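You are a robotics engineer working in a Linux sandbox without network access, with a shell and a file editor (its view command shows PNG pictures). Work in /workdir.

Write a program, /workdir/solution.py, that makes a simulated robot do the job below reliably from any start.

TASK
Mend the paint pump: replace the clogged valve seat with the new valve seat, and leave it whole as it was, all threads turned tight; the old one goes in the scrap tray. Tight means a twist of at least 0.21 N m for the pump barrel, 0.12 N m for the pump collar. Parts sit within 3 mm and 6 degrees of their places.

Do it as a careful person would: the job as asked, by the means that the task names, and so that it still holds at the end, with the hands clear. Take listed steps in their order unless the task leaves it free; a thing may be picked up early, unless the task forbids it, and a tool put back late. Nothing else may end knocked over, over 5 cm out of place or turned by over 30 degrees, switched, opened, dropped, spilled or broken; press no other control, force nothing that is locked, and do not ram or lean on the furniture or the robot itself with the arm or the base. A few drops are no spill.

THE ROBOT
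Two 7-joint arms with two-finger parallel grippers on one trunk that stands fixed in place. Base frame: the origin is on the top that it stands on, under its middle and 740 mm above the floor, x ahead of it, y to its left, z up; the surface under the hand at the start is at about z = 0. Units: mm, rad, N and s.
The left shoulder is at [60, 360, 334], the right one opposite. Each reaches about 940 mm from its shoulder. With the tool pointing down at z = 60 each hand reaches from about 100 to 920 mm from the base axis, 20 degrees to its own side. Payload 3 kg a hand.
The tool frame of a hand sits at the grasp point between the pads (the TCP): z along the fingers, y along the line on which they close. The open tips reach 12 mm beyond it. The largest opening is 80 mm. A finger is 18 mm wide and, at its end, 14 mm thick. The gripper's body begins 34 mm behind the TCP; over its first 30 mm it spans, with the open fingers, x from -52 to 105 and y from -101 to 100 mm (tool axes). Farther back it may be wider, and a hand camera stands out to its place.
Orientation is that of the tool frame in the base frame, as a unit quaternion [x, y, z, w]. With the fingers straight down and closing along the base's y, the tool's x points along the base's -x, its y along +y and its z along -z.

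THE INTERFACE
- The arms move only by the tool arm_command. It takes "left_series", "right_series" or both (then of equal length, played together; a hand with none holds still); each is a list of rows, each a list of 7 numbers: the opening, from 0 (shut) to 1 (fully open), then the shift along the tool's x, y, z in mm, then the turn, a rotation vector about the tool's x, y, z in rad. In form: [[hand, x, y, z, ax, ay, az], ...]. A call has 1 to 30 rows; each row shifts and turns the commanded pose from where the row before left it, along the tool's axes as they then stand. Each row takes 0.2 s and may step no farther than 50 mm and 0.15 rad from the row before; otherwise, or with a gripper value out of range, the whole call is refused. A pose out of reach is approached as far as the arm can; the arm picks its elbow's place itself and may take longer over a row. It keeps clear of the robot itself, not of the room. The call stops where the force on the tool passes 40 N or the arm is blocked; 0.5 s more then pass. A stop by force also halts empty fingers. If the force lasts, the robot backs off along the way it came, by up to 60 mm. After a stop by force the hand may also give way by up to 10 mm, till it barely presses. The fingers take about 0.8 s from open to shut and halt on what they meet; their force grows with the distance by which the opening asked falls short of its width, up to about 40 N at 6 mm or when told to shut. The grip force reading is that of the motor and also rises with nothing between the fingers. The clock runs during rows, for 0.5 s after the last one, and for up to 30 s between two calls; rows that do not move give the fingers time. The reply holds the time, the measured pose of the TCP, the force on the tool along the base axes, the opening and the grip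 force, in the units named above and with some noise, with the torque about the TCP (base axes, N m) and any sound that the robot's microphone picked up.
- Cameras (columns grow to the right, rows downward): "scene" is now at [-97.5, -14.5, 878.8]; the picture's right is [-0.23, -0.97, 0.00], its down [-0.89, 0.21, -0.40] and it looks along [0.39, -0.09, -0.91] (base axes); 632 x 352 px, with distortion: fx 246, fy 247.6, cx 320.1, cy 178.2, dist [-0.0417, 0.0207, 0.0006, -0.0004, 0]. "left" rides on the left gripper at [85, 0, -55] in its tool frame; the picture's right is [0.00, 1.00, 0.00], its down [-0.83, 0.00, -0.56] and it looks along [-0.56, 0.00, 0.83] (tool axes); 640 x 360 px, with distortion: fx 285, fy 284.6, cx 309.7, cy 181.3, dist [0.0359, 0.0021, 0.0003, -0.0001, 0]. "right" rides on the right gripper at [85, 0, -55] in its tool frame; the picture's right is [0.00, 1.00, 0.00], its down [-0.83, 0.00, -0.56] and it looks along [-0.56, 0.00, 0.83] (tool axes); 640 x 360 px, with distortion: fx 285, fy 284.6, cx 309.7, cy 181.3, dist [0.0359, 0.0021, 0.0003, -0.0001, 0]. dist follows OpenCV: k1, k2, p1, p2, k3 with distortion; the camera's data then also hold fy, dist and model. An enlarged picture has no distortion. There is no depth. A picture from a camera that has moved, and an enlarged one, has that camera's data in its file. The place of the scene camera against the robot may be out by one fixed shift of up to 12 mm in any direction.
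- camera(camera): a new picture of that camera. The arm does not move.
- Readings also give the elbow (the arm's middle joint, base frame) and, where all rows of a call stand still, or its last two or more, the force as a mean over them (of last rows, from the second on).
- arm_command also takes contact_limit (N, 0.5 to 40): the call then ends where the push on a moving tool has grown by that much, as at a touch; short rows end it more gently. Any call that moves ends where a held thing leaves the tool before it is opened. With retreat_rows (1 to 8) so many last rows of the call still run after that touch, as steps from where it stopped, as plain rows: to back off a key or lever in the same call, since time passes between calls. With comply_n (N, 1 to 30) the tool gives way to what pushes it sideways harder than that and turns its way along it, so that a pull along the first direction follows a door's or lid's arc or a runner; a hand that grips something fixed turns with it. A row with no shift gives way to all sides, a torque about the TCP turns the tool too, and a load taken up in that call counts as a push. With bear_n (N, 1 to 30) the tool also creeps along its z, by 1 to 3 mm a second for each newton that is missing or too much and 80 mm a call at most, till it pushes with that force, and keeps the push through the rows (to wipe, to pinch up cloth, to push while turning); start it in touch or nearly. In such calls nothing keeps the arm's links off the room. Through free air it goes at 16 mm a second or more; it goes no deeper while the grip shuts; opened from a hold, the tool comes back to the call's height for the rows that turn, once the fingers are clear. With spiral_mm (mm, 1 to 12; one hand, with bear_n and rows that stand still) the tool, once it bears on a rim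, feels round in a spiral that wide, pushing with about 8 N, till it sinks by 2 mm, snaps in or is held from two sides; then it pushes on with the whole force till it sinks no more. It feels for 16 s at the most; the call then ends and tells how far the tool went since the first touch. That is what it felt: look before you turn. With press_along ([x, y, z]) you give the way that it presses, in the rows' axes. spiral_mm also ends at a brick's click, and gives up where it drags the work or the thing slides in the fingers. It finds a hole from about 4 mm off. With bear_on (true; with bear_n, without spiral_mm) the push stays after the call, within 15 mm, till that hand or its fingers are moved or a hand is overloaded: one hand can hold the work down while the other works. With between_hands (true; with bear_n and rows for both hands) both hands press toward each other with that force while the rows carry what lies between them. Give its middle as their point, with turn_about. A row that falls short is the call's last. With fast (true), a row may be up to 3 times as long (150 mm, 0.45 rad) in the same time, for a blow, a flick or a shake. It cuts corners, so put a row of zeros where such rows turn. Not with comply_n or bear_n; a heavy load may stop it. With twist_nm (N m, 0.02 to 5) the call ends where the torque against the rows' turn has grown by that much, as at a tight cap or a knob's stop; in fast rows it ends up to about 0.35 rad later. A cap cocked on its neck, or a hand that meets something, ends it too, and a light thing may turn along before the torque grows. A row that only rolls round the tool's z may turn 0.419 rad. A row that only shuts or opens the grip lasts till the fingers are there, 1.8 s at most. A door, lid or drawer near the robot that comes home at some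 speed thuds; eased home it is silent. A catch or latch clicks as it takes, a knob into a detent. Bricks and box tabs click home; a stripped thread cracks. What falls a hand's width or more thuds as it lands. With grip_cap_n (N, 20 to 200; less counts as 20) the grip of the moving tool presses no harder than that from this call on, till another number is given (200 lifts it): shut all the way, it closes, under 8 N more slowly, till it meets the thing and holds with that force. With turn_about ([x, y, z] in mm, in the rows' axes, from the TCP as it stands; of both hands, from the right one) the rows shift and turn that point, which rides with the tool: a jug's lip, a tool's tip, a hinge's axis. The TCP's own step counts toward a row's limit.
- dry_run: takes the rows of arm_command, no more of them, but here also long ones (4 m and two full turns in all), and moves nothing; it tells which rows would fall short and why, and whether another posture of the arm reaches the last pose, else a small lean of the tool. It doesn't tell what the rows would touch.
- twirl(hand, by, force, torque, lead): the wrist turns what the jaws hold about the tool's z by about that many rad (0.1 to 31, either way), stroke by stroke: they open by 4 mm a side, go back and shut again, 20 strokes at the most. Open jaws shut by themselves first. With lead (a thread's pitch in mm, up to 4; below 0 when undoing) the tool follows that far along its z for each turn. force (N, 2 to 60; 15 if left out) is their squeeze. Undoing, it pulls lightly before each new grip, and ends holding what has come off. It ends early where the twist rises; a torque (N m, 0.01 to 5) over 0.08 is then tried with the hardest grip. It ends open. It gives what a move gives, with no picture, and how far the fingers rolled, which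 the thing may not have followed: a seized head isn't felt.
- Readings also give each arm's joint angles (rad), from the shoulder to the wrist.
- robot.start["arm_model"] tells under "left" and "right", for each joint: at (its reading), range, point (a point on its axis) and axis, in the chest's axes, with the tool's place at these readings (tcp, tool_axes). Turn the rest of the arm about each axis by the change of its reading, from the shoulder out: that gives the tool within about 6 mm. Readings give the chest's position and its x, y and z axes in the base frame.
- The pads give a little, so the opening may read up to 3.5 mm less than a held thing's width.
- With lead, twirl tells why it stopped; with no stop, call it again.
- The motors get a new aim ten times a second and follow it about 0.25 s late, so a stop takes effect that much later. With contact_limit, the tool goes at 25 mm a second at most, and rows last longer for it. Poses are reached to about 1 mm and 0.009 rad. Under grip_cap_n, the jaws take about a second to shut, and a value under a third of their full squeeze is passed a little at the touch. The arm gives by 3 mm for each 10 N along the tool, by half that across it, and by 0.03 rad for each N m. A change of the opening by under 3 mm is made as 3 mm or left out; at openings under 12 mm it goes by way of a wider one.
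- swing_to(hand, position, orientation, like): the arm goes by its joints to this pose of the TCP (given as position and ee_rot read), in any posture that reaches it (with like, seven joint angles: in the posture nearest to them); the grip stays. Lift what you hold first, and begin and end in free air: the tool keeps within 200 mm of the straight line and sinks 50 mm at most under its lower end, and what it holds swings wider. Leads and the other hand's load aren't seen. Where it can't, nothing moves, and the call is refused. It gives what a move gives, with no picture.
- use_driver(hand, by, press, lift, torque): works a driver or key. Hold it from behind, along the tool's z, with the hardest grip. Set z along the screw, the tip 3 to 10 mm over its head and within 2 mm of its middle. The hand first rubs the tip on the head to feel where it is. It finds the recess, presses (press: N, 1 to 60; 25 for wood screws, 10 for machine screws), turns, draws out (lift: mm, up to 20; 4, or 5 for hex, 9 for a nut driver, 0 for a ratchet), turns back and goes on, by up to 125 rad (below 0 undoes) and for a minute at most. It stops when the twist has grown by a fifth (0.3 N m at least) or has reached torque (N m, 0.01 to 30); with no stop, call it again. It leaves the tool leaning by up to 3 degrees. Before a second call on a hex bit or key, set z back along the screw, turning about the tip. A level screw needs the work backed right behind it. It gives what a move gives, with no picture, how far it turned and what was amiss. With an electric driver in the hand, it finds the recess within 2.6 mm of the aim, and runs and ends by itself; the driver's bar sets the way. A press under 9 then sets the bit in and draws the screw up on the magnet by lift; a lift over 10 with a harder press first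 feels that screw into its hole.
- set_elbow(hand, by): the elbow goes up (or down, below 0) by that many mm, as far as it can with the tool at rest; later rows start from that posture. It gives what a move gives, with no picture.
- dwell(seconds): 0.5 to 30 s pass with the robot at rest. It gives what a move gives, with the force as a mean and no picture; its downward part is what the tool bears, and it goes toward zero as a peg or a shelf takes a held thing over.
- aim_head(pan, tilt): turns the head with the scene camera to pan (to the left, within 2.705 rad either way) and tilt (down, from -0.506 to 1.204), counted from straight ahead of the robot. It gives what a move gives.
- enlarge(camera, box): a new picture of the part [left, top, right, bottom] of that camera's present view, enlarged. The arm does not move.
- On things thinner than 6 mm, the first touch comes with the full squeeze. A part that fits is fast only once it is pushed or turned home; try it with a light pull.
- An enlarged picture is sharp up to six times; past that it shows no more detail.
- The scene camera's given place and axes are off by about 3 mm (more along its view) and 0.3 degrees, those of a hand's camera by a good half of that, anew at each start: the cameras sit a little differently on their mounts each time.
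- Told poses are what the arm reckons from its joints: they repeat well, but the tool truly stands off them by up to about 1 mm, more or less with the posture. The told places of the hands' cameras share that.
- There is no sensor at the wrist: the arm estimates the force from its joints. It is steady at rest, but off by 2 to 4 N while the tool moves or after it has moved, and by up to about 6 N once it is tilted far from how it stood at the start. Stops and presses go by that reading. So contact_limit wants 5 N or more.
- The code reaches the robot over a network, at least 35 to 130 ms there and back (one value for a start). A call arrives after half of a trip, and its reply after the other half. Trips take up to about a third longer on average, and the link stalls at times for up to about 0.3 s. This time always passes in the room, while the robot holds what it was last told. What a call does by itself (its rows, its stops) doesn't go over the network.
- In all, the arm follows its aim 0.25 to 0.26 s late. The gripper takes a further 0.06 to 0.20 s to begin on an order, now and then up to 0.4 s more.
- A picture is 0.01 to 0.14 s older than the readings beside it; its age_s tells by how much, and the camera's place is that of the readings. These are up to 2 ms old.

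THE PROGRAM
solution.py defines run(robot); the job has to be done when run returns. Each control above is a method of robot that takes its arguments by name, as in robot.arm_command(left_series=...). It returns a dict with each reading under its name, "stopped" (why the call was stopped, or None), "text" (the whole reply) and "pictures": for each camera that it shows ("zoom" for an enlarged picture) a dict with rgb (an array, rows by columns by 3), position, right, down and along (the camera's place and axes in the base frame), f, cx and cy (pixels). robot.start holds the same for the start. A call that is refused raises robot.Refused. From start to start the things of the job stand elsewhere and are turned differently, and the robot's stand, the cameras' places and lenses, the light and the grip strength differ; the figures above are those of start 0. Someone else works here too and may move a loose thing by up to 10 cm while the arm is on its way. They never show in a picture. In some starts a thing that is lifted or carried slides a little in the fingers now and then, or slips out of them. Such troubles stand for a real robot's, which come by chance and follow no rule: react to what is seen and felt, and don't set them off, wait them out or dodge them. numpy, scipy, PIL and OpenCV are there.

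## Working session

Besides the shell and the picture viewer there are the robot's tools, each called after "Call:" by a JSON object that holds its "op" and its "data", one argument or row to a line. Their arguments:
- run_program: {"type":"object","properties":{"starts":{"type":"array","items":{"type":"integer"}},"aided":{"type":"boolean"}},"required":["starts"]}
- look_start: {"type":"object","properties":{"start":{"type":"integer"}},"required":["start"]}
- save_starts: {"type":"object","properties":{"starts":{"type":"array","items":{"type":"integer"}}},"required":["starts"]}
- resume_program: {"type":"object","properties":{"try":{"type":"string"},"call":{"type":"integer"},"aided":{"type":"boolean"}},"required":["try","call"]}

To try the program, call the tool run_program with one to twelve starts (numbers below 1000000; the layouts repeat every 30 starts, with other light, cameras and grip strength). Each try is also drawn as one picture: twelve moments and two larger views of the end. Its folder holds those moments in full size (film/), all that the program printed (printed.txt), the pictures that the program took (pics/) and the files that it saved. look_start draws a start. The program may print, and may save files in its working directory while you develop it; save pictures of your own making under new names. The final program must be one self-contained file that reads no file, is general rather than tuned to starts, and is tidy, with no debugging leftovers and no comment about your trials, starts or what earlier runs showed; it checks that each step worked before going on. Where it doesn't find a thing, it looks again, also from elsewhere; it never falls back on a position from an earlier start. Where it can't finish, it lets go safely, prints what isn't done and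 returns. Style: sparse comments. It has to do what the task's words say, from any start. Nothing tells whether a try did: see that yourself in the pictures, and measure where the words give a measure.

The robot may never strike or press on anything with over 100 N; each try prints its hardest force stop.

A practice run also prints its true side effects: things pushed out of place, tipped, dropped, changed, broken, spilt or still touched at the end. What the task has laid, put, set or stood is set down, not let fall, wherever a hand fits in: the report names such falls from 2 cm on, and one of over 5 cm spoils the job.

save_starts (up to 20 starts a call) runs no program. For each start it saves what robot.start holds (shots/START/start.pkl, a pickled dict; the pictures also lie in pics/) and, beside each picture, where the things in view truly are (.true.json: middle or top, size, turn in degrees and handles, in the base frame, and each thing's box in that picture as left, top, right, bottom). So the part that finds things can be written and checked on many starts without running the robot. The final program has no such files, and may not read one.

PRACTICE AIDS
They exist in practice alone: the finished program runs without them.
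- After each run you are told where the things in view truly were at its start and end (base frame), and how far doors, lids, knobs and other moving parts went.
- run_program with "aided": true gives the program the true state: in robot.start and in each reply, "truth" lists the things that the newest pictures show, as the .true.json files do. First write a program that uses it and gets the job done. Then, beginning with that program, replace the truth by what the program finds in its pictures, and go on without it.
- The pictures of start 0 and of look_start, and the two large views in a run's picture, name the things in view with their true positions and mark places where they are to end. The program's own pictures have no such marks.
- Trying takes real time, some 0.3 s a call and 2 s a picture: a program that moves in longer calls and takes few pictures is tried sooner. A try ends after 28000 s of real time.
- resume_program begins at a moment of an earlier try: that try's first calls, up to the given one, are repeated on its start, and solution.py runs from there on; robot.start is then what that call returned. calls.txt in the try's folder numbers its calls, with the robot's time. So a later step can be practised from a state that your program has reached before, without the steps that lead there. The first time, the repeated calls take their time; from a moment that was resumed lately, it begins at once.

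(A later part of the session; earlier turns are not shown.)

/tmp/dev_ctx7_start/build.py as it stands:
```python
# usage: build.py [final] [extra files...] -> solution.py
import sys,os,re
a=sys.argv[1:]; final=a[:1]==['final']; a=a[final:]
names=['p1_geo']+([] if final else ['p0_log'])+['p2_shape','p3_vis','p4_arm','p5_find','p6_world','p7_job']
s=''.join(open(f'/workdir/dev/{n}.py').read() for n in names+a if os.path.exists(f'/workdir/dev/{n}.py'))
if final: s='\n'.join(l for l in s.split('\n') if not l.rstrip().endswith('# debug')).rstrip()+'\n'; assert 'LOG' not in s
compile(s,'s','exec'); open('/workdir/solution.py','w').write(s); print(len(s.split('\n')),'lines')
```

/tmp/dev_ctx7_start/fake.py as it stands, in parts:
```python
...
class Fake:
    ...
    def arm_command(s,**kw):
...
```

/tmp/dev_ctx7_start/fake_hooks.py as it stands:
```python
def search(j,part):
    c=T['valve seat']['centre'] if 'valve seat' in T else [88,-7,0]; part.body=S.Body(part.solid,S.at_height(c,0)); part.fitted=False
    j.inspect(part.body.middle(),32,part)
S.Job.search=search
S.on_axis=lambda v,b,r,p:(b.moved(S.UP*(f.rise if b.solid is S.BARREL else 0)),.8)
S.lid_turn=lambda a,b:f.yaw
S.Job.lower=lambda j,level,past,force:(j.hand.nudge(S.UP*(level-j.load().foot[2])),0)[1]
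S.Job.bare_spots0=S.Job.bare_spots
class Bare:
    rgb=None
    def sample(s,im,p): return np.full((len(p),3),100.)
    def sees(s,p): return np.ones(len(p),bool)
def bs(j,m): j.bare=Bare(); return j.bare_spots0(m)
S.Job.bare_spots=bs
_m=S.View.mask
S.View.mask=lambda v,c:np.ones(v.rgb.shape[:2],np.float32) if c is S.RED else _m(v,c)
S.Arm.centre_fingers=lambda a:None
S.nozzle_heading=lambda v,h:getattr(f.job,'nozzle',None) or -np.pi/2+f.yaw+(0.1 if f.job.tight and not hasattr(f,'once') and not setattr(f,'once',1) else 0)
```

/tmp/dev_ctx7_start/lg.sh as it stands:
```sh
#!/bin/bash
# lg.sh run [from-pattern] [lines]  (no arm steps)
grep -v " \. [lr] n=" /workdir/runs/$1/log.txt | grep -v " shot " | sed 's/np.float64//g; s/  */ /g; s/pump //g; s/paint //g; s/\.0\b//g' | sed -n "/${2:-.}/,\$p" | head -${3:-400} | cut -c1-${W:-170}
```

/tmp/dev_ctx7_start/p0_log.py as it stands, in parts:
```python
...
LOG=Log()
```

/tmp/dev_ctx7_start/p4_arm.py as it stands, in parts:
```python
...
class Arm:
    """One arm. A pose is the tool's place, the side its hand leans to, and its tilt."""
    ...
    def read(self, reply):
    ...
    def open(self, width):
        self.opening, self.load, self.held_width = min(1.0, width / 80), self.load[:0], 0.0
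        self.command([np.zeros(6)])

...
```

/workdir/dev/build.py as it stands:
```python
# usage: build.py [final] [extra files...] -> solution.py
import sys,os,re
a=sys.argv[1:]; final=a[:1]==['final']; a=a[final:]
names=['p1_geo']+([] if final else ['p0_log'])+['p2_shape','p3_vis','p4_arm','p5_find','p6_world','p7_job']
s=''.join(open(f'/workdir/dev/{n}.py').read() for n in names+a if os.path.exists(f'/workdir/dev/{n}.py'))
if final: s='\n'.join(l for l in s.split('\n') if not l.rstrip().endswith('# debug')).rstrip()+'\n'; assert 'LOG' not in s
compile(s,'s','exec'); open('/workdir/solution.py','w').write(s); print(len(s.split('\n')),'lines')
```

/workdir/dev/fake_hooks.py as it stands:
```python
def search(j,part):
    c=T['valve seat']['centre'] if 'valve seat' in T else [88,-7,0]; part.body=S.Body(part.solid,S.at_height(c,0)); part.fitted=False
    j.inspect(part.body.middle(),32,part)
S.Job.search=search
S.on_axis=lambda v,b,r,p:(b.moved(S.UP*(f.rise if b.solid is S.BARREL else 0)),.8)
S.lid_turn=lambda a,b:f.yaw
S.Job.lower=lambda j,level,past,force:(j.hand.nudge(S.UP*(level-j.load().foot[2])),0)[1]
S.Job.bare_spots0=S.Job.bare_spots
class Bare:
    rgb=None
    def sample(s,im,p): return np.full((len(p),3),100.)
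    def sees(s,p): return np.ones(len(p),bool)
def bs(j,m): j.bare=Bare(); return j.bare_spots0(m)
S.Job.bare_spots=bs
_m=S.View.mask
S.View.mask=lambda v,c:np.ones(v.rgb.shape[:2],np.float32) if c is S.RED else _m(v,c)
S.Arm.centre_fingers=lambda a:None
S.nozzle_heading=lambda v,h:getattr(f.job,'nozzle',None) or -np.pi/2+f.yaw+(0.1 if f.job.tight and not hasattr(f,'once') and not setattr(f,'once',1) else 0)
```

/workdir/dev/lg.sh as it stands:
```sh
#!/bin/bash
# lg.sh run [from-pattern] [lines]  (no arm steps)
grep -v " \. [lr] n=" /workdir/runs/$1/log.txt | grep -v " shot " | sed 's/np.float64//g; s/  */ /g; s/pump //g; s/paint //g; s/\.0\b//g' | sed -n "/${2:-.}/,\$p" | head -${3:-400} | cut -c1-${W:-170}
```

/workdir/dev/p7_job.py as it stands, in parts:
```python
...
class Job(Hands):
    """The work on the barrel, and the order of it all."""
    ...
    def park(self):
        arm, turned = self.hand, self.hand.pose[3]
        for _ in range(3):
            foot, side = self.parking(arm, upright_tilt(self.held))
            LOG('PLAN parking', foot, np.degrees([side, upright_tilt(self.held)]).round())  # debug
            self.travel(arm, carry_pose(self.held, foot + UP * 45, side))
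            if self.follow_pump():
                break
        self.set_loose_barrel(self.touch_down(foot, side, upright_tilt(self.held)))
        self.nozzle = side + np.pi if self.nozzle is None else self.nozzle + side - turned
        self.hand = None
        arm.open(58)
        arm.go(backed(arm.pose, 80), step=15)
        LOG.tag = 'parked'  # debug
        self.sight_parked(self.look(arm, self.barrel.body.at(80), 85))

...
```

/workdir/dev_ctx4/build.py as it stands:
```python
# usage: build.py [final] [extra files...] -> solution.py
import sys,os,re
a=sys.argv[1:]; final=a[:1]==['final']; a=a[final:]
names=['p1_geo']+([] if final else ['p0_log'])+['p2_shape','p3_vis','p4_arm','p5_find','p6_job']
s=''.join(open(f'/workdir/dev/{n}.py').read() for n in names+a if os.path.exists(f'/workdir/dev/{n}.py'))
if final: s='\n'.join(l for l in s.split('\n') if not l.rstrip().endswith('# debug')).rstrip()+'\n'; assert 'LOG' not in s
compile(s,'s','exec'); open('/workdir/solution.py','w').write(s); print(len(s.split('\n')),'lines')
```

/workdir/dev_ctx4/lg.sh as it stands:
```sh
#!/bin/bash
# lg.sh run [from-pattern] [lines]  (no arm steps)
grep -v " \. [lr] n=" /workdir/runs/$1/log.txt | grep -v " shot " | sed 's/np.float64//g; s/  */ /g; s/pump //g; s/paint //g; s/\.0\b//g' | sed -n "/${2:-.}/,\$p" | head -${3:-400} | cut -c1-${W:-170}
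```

```bash
cd /workdir && sed -i "s/LOG('PLAN parking', foot, /LOG('PLAN parking', foot.round(), /" dev/p7_job.py && python3 dev/build.py && grep PLAN runs/035_start40/log.txt | cut -c1-80; cat /tmp/fuzz/10/log.txt | cut -c1-150 | head; OMP_NUM_THREADS=1 timeout 550 python3 dev/fuzzp.py lie 0 40 | cut -c1-170
```

```text
2030 lines
  89.4 PLAN strokes r [ 50. 140.]
 319.1 PLAN parking [290. 300.] -40.0
 339.0 PLAN cag r [330.   0.   0.]
 367.2 PLAN pop r [330.   0.   0.]
 413.1 PLAN old l [240.  26.  26.]
 448.1 PLAN new l [285.  34.  34.]
 499.1 PLAN pop r [330.   0.   0.]
 529.6 PLAN cag r [330.   0.   0.]
 567.2 PLAN barrel r [-40.  65.]
0 L0 [-156.  167.] h-141 FAIL ( be stood on the table) ( be stood on the table) ( be stood on the table)  cpu 2 
1 L1 [104.  98.] h-61 FAIL ( be stood on the table) ( be stood on the table) ( be stood on the table)  cpu 2 
2 L2 [-59. 128.] h33 FAIL ( be stood on the table) ( be stood on the table) ( be stood on the table)  cpu 2 
3 L3 [-50. 120.] h-150 FAIL ( be stood on the table) ( be stood on the table) ( be stood on the table)  cpu 2 
4 L4 [-144.  102.] h29 FAIL ( be stood on the table) ( be stood on the table) ( be stood on the table)  cpu 1 
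5 L5 [113. 197.] h103 ok cpu 3 barrel l [283 -25] parking [470 210 0] [80 65]
6 L6 [124.  81.] h135 FAIL ( be stood on the table) ( be stood on the table) ( be stood on the table)  cpu 2 
7 L7 [-74. 231.] h81 FAIL ( be stood on the table) ( be stood on the table) ( be stood on the table)  cpu 2 
8 L8 [189. 144.] h158 ok cpu 3 barrel l [338 -17] parking [440 240 0] [80 73]
9 L9 [-146.  154.] h-49 FAIL ( be stood on the table) ( be stood on the table) ( be stood on the table)  cpu 2 
10 L10 [-58. 111.] h54 FAIL ( be stood on the table) ( be stood on the table) ( be stood on the table)  cpu 3 
11 L11 [ 43. 170.] h10 ok cpu 3 barrel l [190 -25] parking [290 270 0] [40 65]
12 L12 [  3. 122.] h-18 FAIL ( be stood on the table) ( be stood on the table) ( be stood on the table)  cpu 1 
13 L13 [-97. 215.] h94 FAIL ( be stood on the table) ( be stood on the table) ( be stood on the table)  cpu 2 
14 L14 [-12. 151.] h-50 FAIL ( be stood on the table) ( be stood on the table) ( be stood on the table)  cpu 1 
15 L15 [200. 110.] h16 FAIL ( be stood on the table) ( be stood on the table) ( be stood on the table)  cpu 2 
16 L16 [-162.  130.] h-4 FAIL ( be stood on the table) ( be stood on the table) ( be stood on the table)  cpu 2 
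17 L17 [ 44. 109.] h133 FAIL ( be stood on the table) ( be stood on the table) ( be stood on the table)  cpu 2 
18 L18 [ 91. 238.] h-127 ok cpu 4 barrel l [-127 -17] barrel l [-105 17] barrel l [90 0] parking [325 193 124] [60 90] barrel l [390 65] parking [410 270 0] [60 65]
19 L19 [238.  68.] h22 FAIL ( be stood on the table) ( be stood on the table) ( be stood on the table)  cpu 2 
20 L0 [-13. 257.] h162 FAIL (to set the barrel down) (to set the barrel down) (to set the barrel down)  cpu 3 barrel r [342 0]
21 L1 [-19. 192.] h32 ok cpu 8 barrel r [212 -25] parking [290 270 0] [-20 65]
22 L2 [118. -39.] h-124 FAIL ( be stood on the table) ( be stood on the table) ( be stood on the table)  cpu 2 
23 L3 [-107.  170.] h73 FAIL ( be stood on the table) ( be stood on the table) ( be stood on the table)  cpu 2 
24 L4 [ 52. 150.] h-177 FAIL ( be stood on the table) ( be stood on the table) ( be stood on the table)  cpu 1 
25 L5 [-67. 179.] h101 ok cpu 5 barrel r [101 0] barrel l [285 -25] parking [470 210 0] [80 65]
26 L6 [120. -49.] h-103 FAIL ( be stood on the table) ( be stood on the table) ( be stood on the table)  cpu 2 
27 L7 [140. -30.] h117 FAIL ( be stood on the table) ( be stood on the table) ( be stood on the table)  cpu 2 
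28 L8 [-66. 231.] h12 FAIL (to set the barrel down) (to set the barrel down) (to set the barrel down)  cpu 12 barrel r [192 -17]
29 L9 [ 86. 154.] h96 ok cpu 3 barrel l [276 -25] parking [470 210 0] [80 65]
30 L10 [155. -49.] h-146 FAIL ( be stood on the table) ( be stood on the table) ( be stood on the table)  cpu 4 
31 L11 [  2. 101.] h171 FAIL ( be stood on the table) ( be stood on the table) ( be stood on the table)  cpu 2 
32 L12 [186. 159.] h-161 FAIL (to set the barrel down) (to set the barrel down) (to set the barrel down)  cpu 3 barrel l [-161 -17]
33 L13 [-125.  138.] h92 FAIL ( be stood on the table) ( be stood on the table) ( be stood on the table)  cpu 2 
34 L14 [235.  42.] h-125 ok cpu 2 barrel l [55 0] parking [325 193 124] [60 90] barrel l [65 65] parking [410 270 0] [60 65]
35 L15 [-123.  114.] h-18 ok cpu 6 barrel r [-18 0] barrel l [165 -25] parking [470 210 0] [80 65]
36 L16 [105. 177.] h-167 FAIL (to set the barrel down) (to set the barrel down) (to set the barrel down)  cpu 3 barrel r [13 0]
37 L17 [ 96. 107.] h-6 FAIL ( be stood on the table) ( be stood on the table) ( be stood on the table)  cpu 2 
38 L18 [-18. 131.] h-131 FAIL ( be stood on the table) ( be stood on the table) ( be stood on the table)  cpu 2 
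39 L19 [-67. 176.] h55 FAIL ( be stood on the table) ( be stood on the table) ( be stood on the table)  cpu 2 
```

```bash
cd /workdir && cat > dev/x30.py <<'E'


# practice only: lets parts fall, to exercise the recovery
class Inject:
    P_SMALL, P_SWING, P_PUMP, MOST = 0.45, 0.3, 0.0, 3
    def __init__(s, robot):
        s.rng = np.random.default_rng(int(abs(sum(robot.start['left_position']) + sum(robot.start['right_position'])) * 10) + 1)
        s.left, s.kind, s.count, s.swings = None, None, 0, 0

def run(robot):
    job, inj = Job(robot), Inject(robot)
    lift, command = Job.lift, Arm.command
    def lift2(j, arm, parts, way):
        inj.left, u = None, inj.rng.uniform()
        if parts[0] is j.barrel:
            inj.kind = 'drop' if u < inj.P_PUMP and inj.count < inj.MOST else 'swing' if u > 1 - inj.P_SWING and not inj.swings else None
        else:
            inj.kind = 'drop' if u < inj.P_SMALL and inj.count < inj.MOST and parts[0].name not in inj.__dict__ else None
        if inj.kind: inj.left = int(inj.rng.integers(5, 24)); inj.name = parts[0].name
        lift(j, arm, parts, way)
    def command2(arm, rows, **options):
        if inj.left is not None and job.hand is arm and arm.held_width:
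            if options: inj.left = None
            elif inj.left >= len(rows) - 1: inj.left = max(inj.left - len(rows), 0)
            else:
                k, inj.left = inj.left, None
                wide = (arm.width + (14 if inj.kind == 'drop' else 4.2)) / 80
                rows = list(rows[:k + 3]) + [np.zeros(6)] * max(0, k + 3 - len(rows)) if inj.kind == 'drop' else rows
                series = [[wide if k <= i < k + (3 if inj.kind == 'drop' else 2) else 0.0, *map(float, r)] for i, r in enumerate(rows)][:30]
                arm.read(arm.robot.arm_command(**{arm.name + '_series': series}))
                LOG('INJECT', inj.kind, inj.name, arm.p.round())
                if inj.kind == 'drop': inj.count += 1; inj.__dict__[inj.name] = 1
                else: inj.swings += 1
                rows = [np.zeros(6)]
        return command(arm, rows, **options)
    Job.lift, Arm.command = lift2, command2
    def stop(j):
        print('barrel set on; stopping here'); raise SystemExit
    Job.tighten = stop
    with suppress(SystemExit):
        job.run()
    print([' '.join(l.split()[1:])[:60] for l in open('log.txt') if 'INJECT' in l or 'TROUBLE' in l])
E
python3 dev/build.py x30 && OMP_NUM_THREADS=1 python3 dev/fake.py 3 2>&1 | tail -3 | cut -c1-400
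```

```text
2072 lines
Done: the new seat is fitted, the threads are tight and the old seat is in the tray.
3 ok calls 245 sim 601 cpu 23 strokes l [ 70 150] parking [350 330 0] [70 65] cag l [75 0 0] pop l [60 0 0] old l [60 0 0] new l [135 -9 -9] pop l [195 0 0] cag l [195 0 0] barrel l [70 65]
```

```bash
cd /workdir && tail -32 dev/fake.py
```

```text
        return dict(s.r)
    def pic(s,camera):
        p=dict(s.start['pictures'][camera])
        if camera in s.A:
            a=s.A[camera]; L=a.camera.frame; p.update(position=a.p+a.axes@L.eye,right=a.axes@L.axes[:,0],down=a.axes@L.axes[:,1],along=a.axes@L.axes[:,2])
        return p
    def camera(s,camera): return dict(pictures={camera:s.pic(camera)})
    def enlarge(s,camera,box): return dict(pictures={'zoom':s.pic(camera)})
    def dry_run(s,**kw): assert all(len(v)<=30 for v in kw.values()); return dict(text='every row is in reach')
    def swing_to(s,hand,position,orientation,like): s.r[hand+'_joint angles']=like; s.A[hand].read(s.r); return dict(s.r)
    def aim_head(s,**kw): return dict(s.r)
    def dwell(s,**kw): s.r['time_s']+=.6; return dict(s.r)
def one(n):
    os.makedirs(f'/tmp/fake/{n}',exist_ok=True); os.chdir(f'/tmp/fake/{n}')
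    for f in ('log.txt','shots.pkl'):
        if os.path.exists(f): os.remove(f)
    f=Fake(n); t=time.time(); T=f.T
    S.LOG.shot=lambda *a:None
    S.find_tub=lambda v:S.at_height((T.get('paint tub') or T['pump barrel'])['centre'],0)
    hl=np.radians(T['leaflet']['yaw']+90); S.find_leaflet=lambda v:(S.at_height(T['leaflet']['centre'],0)-96.5*S.toward(hl),hl)
    tr=T.get('pump scrap') or T['scrap tray']; S.find_tray=lambda v:(S.at_height(tr.get('centre') or tr['top'],0),np.radians(tr['yaw']))
    S.nozzle_heading=lambda v,h:getattr(f.job,'nozzle',None) or -np.pi/2
    S.fit=lambda scene,spread,r=0:(list(scene(np.zeros(len(spread)))),np.zeros(len(spread)))[1]
    S.View.match=lambda v,b,shifts=np.zeros((1,3)),slack=0:.8-.001*np.linalg.norm(shifts,axis=1)-.01*abs(np.sin(S.lean(b.axes)))
    S.Job.likeness=lambda j,v,p,b:.8
    exec(open('/workdir/dev/fake_hooks.py').read(),dict(S=S,f=f,T=T,np=np))
    try: f.job=S.Job(f); f.job.run(); out='ok'
    except Exception as e: out='ERR '+' | '.join(l.strip() for l in traceback.format_exc().split('\n')[-12:] if l.strip() and not set(l.strip())<=set('~^'))[-200:]
    return f"{n} {out} calls {f.n} sim {f.r['time_s']:.0f} cpu {time.time()-t:.0f} "+' '.join(' '.join(l[12:].split()).replace('.','').replace('[0 0 0]','')[:150] for l in open('log.txt') if 'PLAN' in l or 'TROUBLE' in l)
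if __name__=='__main__':
    with Pool(min(os.cpu_count(),10),maxtasksperchild=1) as P:
        for o in P.imap(one,map(int,sys.argv[1:])): print(o,flush=True)
```

```bash
cd /workdir && sed -i "s/    try: f.job=S.Job(f); f.job.run(); out='ok'/    _i=S.Job.__init__; S.Job.__init__=lambda j,r:(_i(j,r),setattr(f,'job',j))[0]\n    try: S.run(f); out='ok'/" dev/fake.py && OMP_NUM_THREADS=1 python3 dev/fake.py 3 4 2>&1 | tail -7 | cut -c1-400
```

```text
barrel set on; stopping here
['INJECT drop cage [388. 188. 171.]', "TROUBLE a part slipped from the left hand ['mend:1941', 'set", 'INJECT drop old seat [161. 1. 50.]']
3 ok calls 186 sim 467 cpu 22 strokes l [ 70 150] parking [350 330 0] [70 65] cag l [75 0 0] LE a part slipped from the left hand ['mend:1941', 'set_aside:1530', 'set_down:1476', 'land:1470', 'touch_down:1461', 'go:667', 'move:660', 'command2: strokes l [ 70 150] cag l [30 0 0] pop l [30 0 0] old l [30 0 0] new r [135 -9 -9] pop r [240 0 0] cag r [225 0 0] barrel l [70 65]
barrel set on; stopping here
['INJECT drop cage [354. 150. 171.]', "TROUBLE a part slipped from the right hand ['mend:1941', 'se", 'INJECT swing barrel [301. 152. 296.]']
4 ok calls 306 sim 667 cpu 33 strokes l [60 40] parking [410 270 0] [60 65] cag r  LE a part slipped from the right hand ['mend:1941', 'set_aside:1530', 'set_down:1476', 'land:1470', 'touch_down:1461', 'go:667', 'move:660', 'command2 strokes l [60 40] cag r  pop r  old l [345 9 9] new l [240 41 41] pop r  cag r  barrel l [60 65]
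```

Call:
{"op": "run_program", "data": {
  "starts": [60,61,62,63,65,66,67,68,69,70,71,72],
  "aided": true
}}

```text
start 60: the program ran to its end; ended at 499 s after 318 calls; force stops 0; side effects: none; picture: runs/036_start60/film.png
truly, at the start (base frame, mm): valve seat middle [371.0, -109.0, 10.0], turned 58.0 degrees; pump barrel middle [350.0, 100.0, 178.0], turned -90.0 degrees; pump collar middle [350.0, 100.0, 222.0], turned -90.0 degrees; pump head middle [350.0, 79.0, 270.0], turned -90.0 degrees; pump scrap top [188.0, -114.0, 4.0], turned -144.0 degrees; leaflet middle [615.0, 11.0, 133.0], turned -88.0 degrees; paint tub middle [350.0, 100.0, 72.0], turned -90.0 degrees; easel back leg middle [953.0, 301.0, 553.0], turned to -0.0 degrees (shut 0.0, open 30.0)
truly, at the end (base frame, mm): valve seat middle [371.0, -109.0, 10.0], turned 58.0 degrees; steel poppet middle [312.0, 61.0, 133.0], turned -90.0 degrees; poppet cage middle [390.0, 139.0, 142.0], turned -89.0 degrees; spring middle [389.0, 139.0, 166.0], turned -89.0 degrees; pump barrel middle [348.0, 270.0, 46.0], turned 43.0 degrees; pump collar middle [348.0, 270.0, 90.0], turned 43.0 degrees; pump head middle [343.0, 250.0, 112.0], turned -106.0 degrees; clogged valve seat middle [348.0, 93.0, 154.0], turned -96.0 degrees; pump scrap top [188.0, -114.0, 4.0], turned -144.0 degrees
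truly, parts that move: easel back leg turns from 0 (shut) to 30 (open) degrees: -0 at the start, -0 to -0 on the way, -0 at the end
Not done: the left arm finds no way back; the old seat is not in the scrap tray; the new seat is not fitted; the pump is not whole; the threads are not known to be tight
['INJECT drop old seat [345. 81. 221.]', "TROUBLE a part slipped from the left hand ['mend:1943', 'scr", "TROUBLE the left arm finds no way back ['find_lost:1213', 's", "TROUBLE the left arm finds no way back ['spot_tub:994', 'wit", "TROUBLE the left arm finds no way back ['spot_tub:994', 'wit", "TROUBLE the left arm finds no way back ['spot_tub:994', 'wit"]

start 61: the program ran to its end; ended at 888 s after 524 calls; force stops 4, the hardest at 43 N; side effects: pump valve old was dropped, not set down; picture: runs/036_start61/film.png
truly, at the start (base frame, mm): valve seat middle [119.0, -14.0, 10.0], turned -70.0 degrees; pump barrel middle [300.0, 50.0, 178.0], turned -90.0 degrees; pump collar middle [300.0, 50.0, 222.0], turned -90.0 degrees; pump head middle [300.0, 29.0, 270.0], turned -90.0 degrees; pump scrap top [180.0, -144.0, 4.0], turned -80.0 degrees; leaflet middle [589.0, -190.0, 133.0], turned -90.0 degrees; easel back leg middle [903.0, 251.0, 553.0], turned to -0.0 degrees (shut 0.0, open 30.0)
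truly, at the end (base frame, mm): valve seat middle [134.0, 13.0, 12.0], turned -13.0 degrees; spring middle [434.0, 172.0, 10.0], turned -23.0 degrees; pump barrel middle [349.0, 209.0, 46.0], turned 58.0 degrees; pump collar middle [349.0, 209.0, 90.0], turned 58.0 degrees; pump head middle [350.0, 189.0, 112.0], turned -89.0 degrees; clogged valve seat middle [202.0, -128.0, 14.0], turned -88.0 degrees; pump scrap top [180.0, -144.0, 4.0], turned -80.0 degrees
truly, parts that move: easel back leg turns from 0 (shut) to 30 (open) degrees: -0 at the start, -0 to -0 on the way, -0 at the end
Not done: the left arm was held up; the new seat is not fitted; the pump is not whole; the threads are not known to be tight
['INJECT drop cage [354. 50. 190.]', "TROUBLE a part slipped from the left hand ['mend:1941', 'set", 'INJECT drop old seat [ 179. -147. 190.]', "TROUBLE a part slipped from the left hand ['mend:1943', 'scr", "TROUBLE the new seat is not where it was ['mend:1946', 'inse", 'INJECT drop new seat [185. -57. 157.]', "TROUBLE a part slipped from the left hand ['mend:1946', 'ins", "TROUBLE the left arm was held up ['mend:1946', 'insert:1565'", "TROUBLE the left arm was held up ['mend:1946', 'insert:1565'", "TROUBLE the left arm was held up ['mend:1946', 'insert:1565'", "TROUBLE the left arm was held up ['mend:1946', 'insert:1565'"]

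start 62: the program ran to its end; ended at 818 s after 543 calls; force stops 0; side effects: none; picture: runs/036_start62/film.png
truly, at the start (base frame, mm): pump barrel middle [250.0, 100.0, 178.0], turned -90.0 degrees; pump collar middle [250.0, 100.0, 222.0], turned -90.0 degrees; pump head middle [250.0, 79.0, 270.0], turned -90.0 degrees; pump scrap top [291.0, -91.0, 4.0], turned -110.0 degrees; leaflet middle [531.0, 25.0, 133.0], turned -94.0 degrees
truly, at the end (base frame, mm): pump plunger middle [250.0, 100.0, 236.0], turned -90.0 degrees; pump barrel middle [250.0, 100.0, 186.0], turned -90.0 degrees; pump collar middle [250.0, 100.0, 230.0], turned -90.0 degrees; pump head middle [250.0, 79.0, 270.0], turned -90.0 degrees; clogged valve seat middle [295.0, -92.0, 14.0], turned -105.0 degrees; pump scrap top [297.0, -93.0, 4.0], turned -111.0 degrees; paint tub middle [250.0, 100.0, 72.0], turned -90.0 degrees; leaflet middle [531.0, 25.0, 133.0], turned -94.0 degrees; scrap tray middle [297.0, -93.0, 14.0], turned -111.0 degrees
barrel set on; stopping here
['INJECT drop new seat [134. -43. 181.]', "TROUBLE a part slipped from the right hand ['mend:1946', 'in"]

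start 63: the program ran to its end; ended at 732 s after 437 calls; force stops 0; side effects: none; picture: runs/036_start63/film.png
truly, at the start (base frame, mm): valve seat middle [416.0, 18.0, 10.0], turned 115.0 degrees; pump barrel middle [350.0, 150.0, 178.0], turned -90.0 degrees; pump collar middle [350.0, 150.0, 222.0], turned -90.0 degrees; pump head middle [350.0, 129.0, 270.0], turned -90.0 degrees; pump scrap top [161.0, 1.0, 4.0], turned 46.0 degrees; leaflet middle [604.0, 67.0, 133.0], turned -93.0 degrees
truly, at the end (base frame, mm): valve seat middle [444.0, 115.0, 13.0], turned 139.0 degrees; steel poppet middle [1.0, 242.0, 8.0], turned 165.0 degrees; poppet cage middle [148.0, 269.0, 13.0], turned -12.0 degrees; spring middle [174.0, 312.0, 10.0], turned -146.0 degrees; pump barrel middle [350.0, 330.0, 46.0], turned 56.0 degrees; pump collar middle [350.0, 330.0, 90.0], turned 56.0 degrees; pump head middle [351.0, 310.0, 112.0], turned -90.0 degrees; clogged valve seat middle [160.0, -2.0, 14.0], turned -12.0 degrees; pump scrap top [161.0, 1.0, 4.0], turned 46.0 degrees
Not done: the right arm was held up; the new seat is not fitted; the pump is not whole; the threads are not known to be tight
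['INJECT drop new seat [350. 150. 196.]', "TROUBLE a part slipped from the left hand ['mend:1946', 'ins", "TROUBLE the right arm was held up ['mend:1946', 'insert:1565", "TROUBLE the right arm was held up ['mend:1946', 'insert:1565", "TROUBLE the right arm was held up ['mend:1946', 'insert:1565", "TROUBLE the right arm was held up ['mend:1946', 'insert:1565"]

start 65: the program ran to its end; ended at 814 s after 583 calls; force stops 0; side effects: none; picture: runs/036_start65/film.png
truly, at the start (base frame, mm): valve seat middle [466.0, -20.0, 10.0], turned 120.0 degrees; pump barrel middle [350.0, 100.0, 178.0], turned -90.0 degrees; pump collar middle [350.0, 100.0, 222.0], turned -90.0 degrees; pump head middle [350.0, 79.0, 270.0], turned -90.0 degrees; pump scrap top [176.0, -73.0, 4.0], turned -69.0 degrees; leaflet middle [630.0, -155.0, 133.0], turned -97.0 degrees; paint tub middle [350.0, 100.0, 72.0], turned -90.0 degrees
truly, at the end (base frame, mm): pump plunger middle [351.0, 101.0, 236.0], turned -87.0 degrees; pump barrel middle [351.0, 101.0, 186.0], turned -86.0 degrees; pump collar middle [351.0, 101.0, 230.0], turned -86.0 degrees; pump head middle [352.0, 80.0, 270.0], turned -87.0 degrees; clogged valve seat middle [175.0, -75.0, 14.0], turned -118.0 degrees; pump scrap top [176.0, -73.0, 4.0], turned -69.0 degrees; paint tub middle [351.0, 101.0, 72.0], turned -90.0 degrees; scrap tray middle [176.0, -73.0, 14.0], turned -69.0 degrees; leaflet middle [630.0, -155.0, 133.0], turned -97.0 degrees
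barrel set on; stopping here
['INJECT drop cage [390. 140. 164.]', "TROUBLE a part slipped from the left hand ['mend:1941', 'set", "TROUBLE the cage does not meet the ground where it should ['"]

start 66: the program ran to its end; ended at 901 s after 598 calls; force stops 2, the hardest at 43 N; side effects: pump valve old was dropped, not set down; picture: runs/036_start66/film.png
truly, at the start (base frame, mm): valve seat middle [169.0, 157.0, 10.0], turned 17.0 degrees; pump barrel middle [300.0, 150.0, 178.0], turned -90.0 degrees; pump collar middle [300.0, 150.0, 222.0], turned -90.0 degrees; pump head middle [300.0, 129.0, 270.0], turned -90.0 degrees; pump scrap top [174.0, -61.0, 4.0], turned -166.0 degrees; leaflet middle [562.0, -113.0, 133.0], turned -99.0 degrees
truly, at the end (base frame, mm): valve seat middle [300.0, 152.0, 146.0], turned 17.0 degrees; poppet cage middle [300.0, 152.0, 165.0], turned -98.0 degrees; spring middle [360.0, 194.0, 134.0], turned 55.0 degrees; pump barrel middle [375.0, 299.0, 46.0], turned 49.0 degrees; pump collar middle [375.0, 299.0, 90.0], turned 49.0 degrees; pump head middle [375.0, 278.0, 112.0], turned -89.0 degrees; clogged valve seat middle [173.0, -64.0, 14.0], turned -43.0 degrees; pump scrap top [174.0, -61.0, 4.0], turned -166.0 degrees
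Not done: the spring cannot be stood up; the pump is not whole; the threads are not known to be tight
['INJECT drop cage [356. 150. 164.]', "TROUBLE a part slipped from the right hand ['mend:1941', 'se", 'INJECT drop old seat [172. -64. 101.]', "TROUBLE a part slipped from the right hand ['mend:1943', 'sc", "TROUBLE the right arm was held up ['mend:1946', 'insert:1567", "TROUBLE the spring cannot be stood up ['mend:1946', 'insert:", "TROUBLE the spring cannot be stood up ['mend:1946', 'insert:", "TROUBLE the spring cannot be stood up ['mend:1946', 'insert:", "TROUBLE the spring cannot be stood up ['mend:1946', 'insert:"]

start 67: the program ran to its end; ended at 966 s after 583 calls; force stops 0; side effects: none; picture: runs/036_start67/film.png
truly, at the start (base frame, mm): valve seat middle [446.0, -45.0, 10.0], turned -130.0 degrees; pump plunger middle [350.0, 150.0, 236.0], turned -90.0 degrees; pump barrel middle [350.0, 150.0, 178.0], turned -90.0 degrees; pump collar middle [350.0, 150.0, 222.0], turned -90.0 degrees; pump head middle [350.0, 129.0, 270.0], turned -90.0 degrees; pump scrap top [358.0, -174.0, 4.0], turned -116.0 degrees; paint tub middle [350.0, 150.0, 72.0], turned -90.0 degrees; leaflet middle [639.0, -36.0, 133.0], turned -89.0 degrees
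truly, at the end (base frame, mm): valve seat middle [446.0, -45.0, 10.0], turned -130.0 degrees; clogged valve seat middle [357.0, -179.0, 14.0], turned -104.0 degrees; pump scrap top [358.0, -174.0, 4.0], turned -116.0 degrees; scrap tray middle [358.0, -174.0, 14.0], turned -116.0 degrees
Not done: the left arm finds no way back; the new seat is not fitted; the pump is not whole; the threads are not known to be tight
['INJECT swing barrel [440. 301. 113.]', "TROUBLE a part slipped from the left hand ['mend:1936', 'tak", "TROUBLE the barrel cannot be stood on the table ['mend:1938'", "TROUBLE the barrel cannot be stood on the table ['mend:1938'", "TROUBLE the left arm finds no way back ['mend:1946', 'insert", "TROUBLE the left arm finds no way back ['spot_tub:994', 'wit", "TROUBLE the left arm finds no way back ['spot_tub:994', 'wit", "TROUBLE the left arm finds no way back ['spot_tub:994', 'wit"]

start 68: the program ran to its end; ended at 562 s after 386 calls; force stops 0; side effects: none; picture: runs/036_start68/film.png
truly, at the start (base frame, mm): valve seat middle [272.0, -28.0, 10.0], turned 150.0 degrees; pump barrel middle [350.0, 100.0, 178.0], turned -90.0 degrees; pump collar middle [350.0, 100.0, 222.0], turned -90.0 degrees; pump head middle [350.0, 79.0, 270.0], turned -90.0 degrees; pump scrap top [330.0, -179.0, 4.0], turned 143.0 degrees; leaflet middle [612.0, -47.0, 133.0], turned -81.0 degrees; easel back leg middle [953.0, 301.0, 553.0], turned to -0.0 degrees (shut 0.0, open 30.0); paint tub middle [350.0, 100.0, 72.0], turned -90.0 degrees
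truly, at the end (base frame, mm): pump plunger middle [349.0, 100.0, 236.0], turned -90.0 degrees; pump barrel middle [349.0, 100.0, 186.0], turned -96.0 degrees; pump collar middle [349.0, 100.0, 230.0], turned -96.0 degrees; pump head middle [349.0, 79.0, 270.0], turned -90.0 degrees; clogged valve seat middle [330.0, -184.0, 14.0], turned -105.0 degrees; pump scrap top [330.0, -179.0, 4.0], turned 143.0 degrees; paint tub middle [349.0, 100.0, 72.0], turned -91.0 degrees; leaflet middle [612.0, -47.0, 133.0], turned -81.0 degrees; scrap tray middle [330.0, -179.0, 14.0], turned 143.0 degrees
truly, parts that move: easel back leg turns from 0 (shut) to 30 (open) degrees: -0 at the start, -0 to -0 on the way, -0 at the end
barrel set on; stopping here
[]

start 69: the program ran to its end; ended at 746 s after 499 calls; force stops 0; side effects: pump valve old was dropped, not set down; picture: runs/036_start69/film.png
truly, at the start (base frame, mm): valve seat middle [243.0, -29.0, 10.0], turned -175.0 degrees; pump barrel middle [350.0, 100.0, 178.0], turned -90.0 degrees; pump collar middle [350.0, 100.0, 222.0], turned -90.0 degrees; pump head middle [350.0, 79.0, 270.0], turned -90.0 degrees; pump scrap top [289.0, -176.0, 4.0], turned -111.0 degrees; leaflet middle [582.0, -235.0, 133.0], turned -84.0 degrees; paint tub middle [350.0, 100.0, 72.0], turned -90.0 degrees
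truly, at the end (base frame, mm): valve seat middle [348.0, 102.0, 146.0], turned -175.0 degrees; steel poppet middle [403.0, 103.0, 133.0], turned -87.0 degrees; spring middle [478.0, 240.0, 10.0], turned -78.0 degrees; pump barrel middle [438.0, 237.0, 46.0], turned 62.0 degrees; pump collar middle [438.0, 237.0, 90.0], turned 62.0 degrees; pump head middle [444.0, 218.0, 112.0], turned -73.0 degrees; clogged valve seat middle [288.0, -182.0, 14.0], turned -117.0 degrees; pump scrap top [289.0, -176.0, 4.0], turned -111.0 degrees
Not done: the poppet cannot be stood up; the pump is not whole; the threads are not known to be tight
['INJECT swing barrel [439. 240. 114.]', 'INJECT drop cage [387. 139. 189.]', "TROUBLE a part slipped from the left hand ['mend:1941', 'set", 'INJECT drop poppet [403. 102. 159.]', "TROUBLE a part slipped from the right hand ['mend:1941', 'se", 'INJECT drop old seat [ 289. -181. 161.]', "TROUBLE a part slipped from the left hand ['mend:1943', 'scr", "TROUBLE the poppet cannot be stood up ['mend:1946', 'insert:", "TROUBLE the poppet cannot be stood up ['mend:1946', 'insert:", "TROUBLE the poppet cannot be stood up ['mend:1946', 'insert:", "TROUBLE the poppet cannot be stood up ['mend:1946', 'insert:"]

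start 70: the program ran to its end; ended at 1179 s after 726 calls; force stops 1, the hardest at 46 N; side effects: none; picture: runs/036_start70/film.png
truly, at the start (base frame, mm): valve seat middle [116.0, -48.0, 10.0], turned -39.0 degrees; pump barrel middle [200.0, 100.0, 178.0], turned -90.0 degrees; pump collar middle [200.0, 100.0, 222.0], turned -90.0 degrees; pump head middle [200.0, 79.0, 270.0], turned -90.0 degrees; pump scrap top [186.0, -194.0, 4.0], turned -106.0 degrees; easel back leg middle [803.0, 301.0, 553.0], turned to -0.0 degrees (shut 0.0, open 30.0); table easel middle [816.0, 448.0, 605.0], turned 175.0 degrees; leaflet middle [451.0, -212.0, 133.0], turned -94.0 degrees
truly, at the end (base frame, mm): valve seat middle [201.0, 100.0, 146.0], turned 58.0 degrees; steel poppet middle [201.0, 100.0, 159.0], turned -106.0 degrees; poppet cage middle [239.0, 114.0, 139.0], turned -84.0 degrees; spring middle [270.0, 108.0, 134.0], turned -97.0 degrees; pump barrel middle [293.0, 300.0, 46.0], turned 26.0 degrees; pump collar middle [293.0, 300.0, 90.0], turned 26.0 degrees; pump head middle [273.0, 299.0, 112.0], turned -178.0 degrees; clogged valve seat middle [186.0, -193.0, 14.0], turned -33.0 degrees; pump scrap top [186.0, -194.0, 4.0], turned -106.0 degrees
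truly, parts that move: easel back leg turns from 0 (shut) to 30 (open) degrees: -0 at the start, -0 to -0 on the way, -0 at the end
Not done: the cage cannot be stood up; the pump is not whole; the threads are not known to be tight
['INJECT drop cage [255. 100. 189.]', "TROUBLE a part slipped from the right hand ['mend:1941', 'se", "TROUBLE the left arm was held up ['mend:1943', 'scrap:1547',", 'INJECT drop new seat [187. -28. 169.]', "TROUBLE a part slipped from the left hand ['mend:1946', 'ins", "TROUBLE the cage cannot be stood up ['mend:1946', 'insert:15", "TROUBLE the cage cannot be stood up ['mend:1946', 'insert:15", "TROUBLE the cage cannot be stood up ['mend:1946', 'insert:15", "TROUBLE the cage cannot be stood up ['mend:1946', 'insert:15"]

start 71: the program ran to its end; ended at 715 s after 483 calls; force stops 0; side effects: none; picture: runs/036_start71/film.png
truly, at the start (base frame, mm): valve seat middle [302.0, -81.0, 10.0], turned 18.0 degrees; pump barrel middle [300.0, 100.0, 178.0], turned -90.0 degrees; pump collar middle [300.0, 100.0, 222.0], turned -90.0 degrees; pump head middle [300.0, 79.0, 270.0], turned -90.0 degrees; pump scrap top [104.0, -114.0, 4.0], turned -179.0 degrees; leaflet middle [572.0, -69.0, 133.0], turned -85.0 degrees; easel back leg middle [903.0, 301.0, 553.0], turned to -0.0 degrees (shut 0.0, open 30.0); table easel middle [916.0, 448.0, 605.0], turned 175.0 degrees
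truly, at the end (base frame, mm): pump plunger middle [300.0, 101.0, 236.0], turned -91.0 degrees; pump barrel middle [300.0, 101.0, 186.0], turned -103.0 degrees; pump collar middle [300.0, 101.0, 230.0], turned -103.0 degrees; pump head middle [300.0, 80.0, 270.0], turned -91.0 degrees; clogged valve seat middle [102.0, -89.0, 16.0], turned -108.0 degrees; pump scrap top [104.0, -115.0, 4.0], turned -179.0 degrees; paint tub middle [300.0, 101.0, 72.0], turned -90.0 degrees; leaflet middle [572.0, -69.0, 133.0], turned -85.0 degrees; scrap tray middle [104.0, -115.0, 14.0], turned -179.0 degrees
truly, parts that move: easel back leg turns from 0 (shut) to 30 (open) degrees: -0 at the start, -0 to -0 on the way, -0 at the end
barrel set on; stopping here
['INJECT drop old seat [280. 52. 224.]', "TROUBLE a part slipped from the left hand ['mend:1943', 'scr", "TROUBLE the old seat did not stay where it was put ['mend:19"]

start 72: the program ran to its end; ended at 673 s after 443 calls; force stops 0; side effects: none; picture: runs/036_start72/film.png
truly, at the start (base frame, mm): valve seat middle [180.0, -14.0, 10.0], turned -137.0 degrees; pump barrel middle [300.0, 150.0, 178.0], turned -90.0 degrees; pump collar middle [300.0, 150.0, 222.0], turned -90.0 degrees; pump head middle [300.0, 129.0, 270.0], turned -90.0 degrees; pump scrap top [175.0, -167.0, 4.0], turned -91.0 degrees; leaflet middle [532.0, -7.0, 133.0], turned -90.0 degrees; paint tub middle [300.0, 150.0, 72.0], turned -90.0 degrees
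truly, at the end (base frame, mm): pump plunger middle [301.0, 150.0, 236.0], turned -88.0 degrees; pump barrel middle [300.0, 150.0, 186.0], turned -99.0 degrees; pump collar middle [300.0, 150.0, 230.0], turned -99.0 degrees; pump head middle [301.0, 129.0, 270.0], turned -88.0 degrees; clogged valve seat middle [175.0, -172.0, 14.0], turned -92.0 degrees; pump scrap top [175.0, -167.0, 4.0], turned -91.0 degrees; paint tub middle [300.0, 150.0, 72.0], turned -90.0 degrees; leaflet middle [532.0, -7.0, 133.0], turned -90.0 degrees
barrel set on; stopping here
[]
```

```bash
cd /workdir
W=210 dev/lg.sh 036_start60 INJECT 30; grep " \. [lr] n=" runs/036_start60/log.txt | tail -6 | cut -c1-150; echo; W=210 dev/lg.sh 036_start63 INJECT 40
```

```text
 386.5 INJECT drop old seat [345. 81. 221.]
 389.9 TROUBLE a part slipped from the left hand ['mend:1943', 'scrap:1547', 'fetch:1544', 'carry:1431', 'reach:939', 'travel:692', 'go:667', 'move:660', 'command2:2064', 'command:634', 'check_grip:646']
 405 leaflet (array([524., 9., 0.]), (0.0450000000000006)) tray (array([ 189.5, -113.5, 0. ]), (0.6375))
 415.8 tub [352.12 101.65] 0.58 [('tub', [350, 100, 72], -90, 0)]
 415.8 stack old seat [ 0.1 -0.27 0.06] 1 0.12 [('clogged valve seat', [348, 93, 154], -96, 0)]
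 427.3 identify old seat [353.4 80.23 124. ] [(180, (0.3)), (0, (0.28)), (90, (0.26)), (90, (0.25))]
 431.7 identify old seat [352.8 78.5 124. ] [(112, (0.12)), (58, (0.1)), (58, (0.09)), (58, (0.05))]
 431.7 found old seat [355.43 85.13 135.9 ] 112 0.12 [('clogged valve seat', [348, 93, 154], -96, 0)]
 478.9 TROUBLE the left arm finds no way back ['find_lost:1213', 'search:1132', 'lookouts:1115', 'vantage:965', 'reach:938', 'withdraw:933']
 489.6 TROUBLE the left arm finds no way back ['spot_tub:994', 'withdraw:933']
 489.6 TROUBLE the left arm finds no way back ['spot_tub:994', 'withdraw:933']
 489.6 TROUBLE the left arm finds no way back ['spot_tub:994', 'withdraw:933']
 464.2     . l n=3 p=[570.4  29.  275.3] s=[29.9 -0.1] w=18.0 f=[0.6 0.  0. ] tz=-0.07 q3=-1.21  
 467.6     . l n=7 p=[522.1 218.8 276.4] s=[60.1  0.3] w=18.0 f=[ 0.3 -1.4 -1.2] tz=-0.07 q3=-1.83  
 477.1     . l n=30 p=[539.7 375.9 353.3] s=[-140.4    0.4] w=18.0 f=[ 3.2 -0.9  0.6] tz=-0.1 q3=-2.39  
 478.9     . l n=6 p=[493.7 443.4 275.4] s=[-180.1   -0.2] w=18.0 f=[ 1.3 -0.5  0.4] tz=0.1 q3=-2.48  
 488.8     . l n=9 p=[493.5 442.9 360.5] s=[-179.8   -0.2] w=18.0 f=[-0.3 -1.2 -0.3] tz=-0.2 q3=-2.57 {'contact_limit': 20} 
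 489.6     . l n=1 p=[493.4 442.7 361.1] s=[-179.8   -0.2] w=18.0 f=[ 1.4 -1.3 -0.9] tz=-0.18 q3=-2.57 {'contact_limit': 20} 

 432.1 INJECT drop new seat [350. 150. 196.]
 437.6 TROUBLE a part slipped from the left hand ['mend:1946', 'insert:1567', 'fetch:1544', 'carry:1431', 'reach:939', 'travel:692', 'go:667', 'move:660', 'command2:2064', 'command:634', 'check_grip:646']
 453.4 leaflet (array([514. , 74.5, 0. ]), (-0.05999999999999949)) tray (array([159.25, -0.75, 0. ]), (0.8))
 464 tub [350.6 150.87] 0.82 [('tub', [350, 150, 72], -90, 0)]
 464 stack new seat [0.1 0.07 0.78] 1 0 [('valve seat', [428, 129, 13], 141, 90)]
 478.1 identify new seat [431.46 125.21 0. ] [(90, (0.78)), (90, (0.78)), (90, (0.53)), (58, (0.51))]
 484.2 identify new seat [430.07 127.39 0. ] [(90, (0.78)), (90, (0.78)), (90, (0.47)), (112, (0.41))]
 484.2 found new seat [428.55 129.19 12.4 ] 90 0.78 [('valve seat', [428, 129, 13], 141, 90)]
 484.2 PLAN strokes l [ 70. 150.]
 509.2 PLAN slide r [-61. 34.]
 521 TROUBLE the right arm was held up ['mend:1946', 'insert:1565', 'stand_up:1526', 'make_room:1500', 'slide_tub:1508', 'go:668']
 541.8 leaflet (array([513.5, 70.5, 0. ]), (-0.03499999999999944)) tray (array([159.25, -0.75, 0. ]), (0.8))
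 552.5 tub [351.16 152.28] 0.82 [('tub', [351, 151, 72], -89, 0)]
 552.5 PLAN strokes l [ 70. 150.]
 574.4 PLAN slide r [-62. 32.]
 585.5 TROUBLE the right arm was held up ['mend:1946', 'insert:1565', 'stand_up:1526', 'make_room:1500', 'slide_tub:1508', 'go:668']
 606 leaflet (array([513.5, 70.5, 0. ]), (-0.03499999999999944)) tray (array([160., 0., 0.]), (0.8))
 616.2 tub [353.43 156.84] 0.81 [('tub', [353, 156, 72], -87, 0)]
 616.2 PLAN strokes l [ 80. 150.]
 637 PLAN slide r [-64. 28.]
 648.3 TROUBLE the right arm was held up ['mend:1946', 'insert:1565', 'stand_up:1526', 'make_room:1500', 'slide_tub:1508', 'go:668']
 668.8 leaflet (array([514.5, 71.5, 0. ]), (-0.039999999999999446)) tray (array([159.25, -0.75, 0. ]), (0.8))
 678.6 tub [355.16 167.24] 0.82 [('tub', [355, 166, 72], -78, 0)]
 678.6 PLAN strokes l [ 70. 150.]
 698.4 PLAN slide r [-66. 17.]
 710 TROUBLE the right arm was held up ['mend:1946', 'insert:1565', 'stand_up:1526', 'make_room:1500', 'slide_tub:1508', 'go:668']
```

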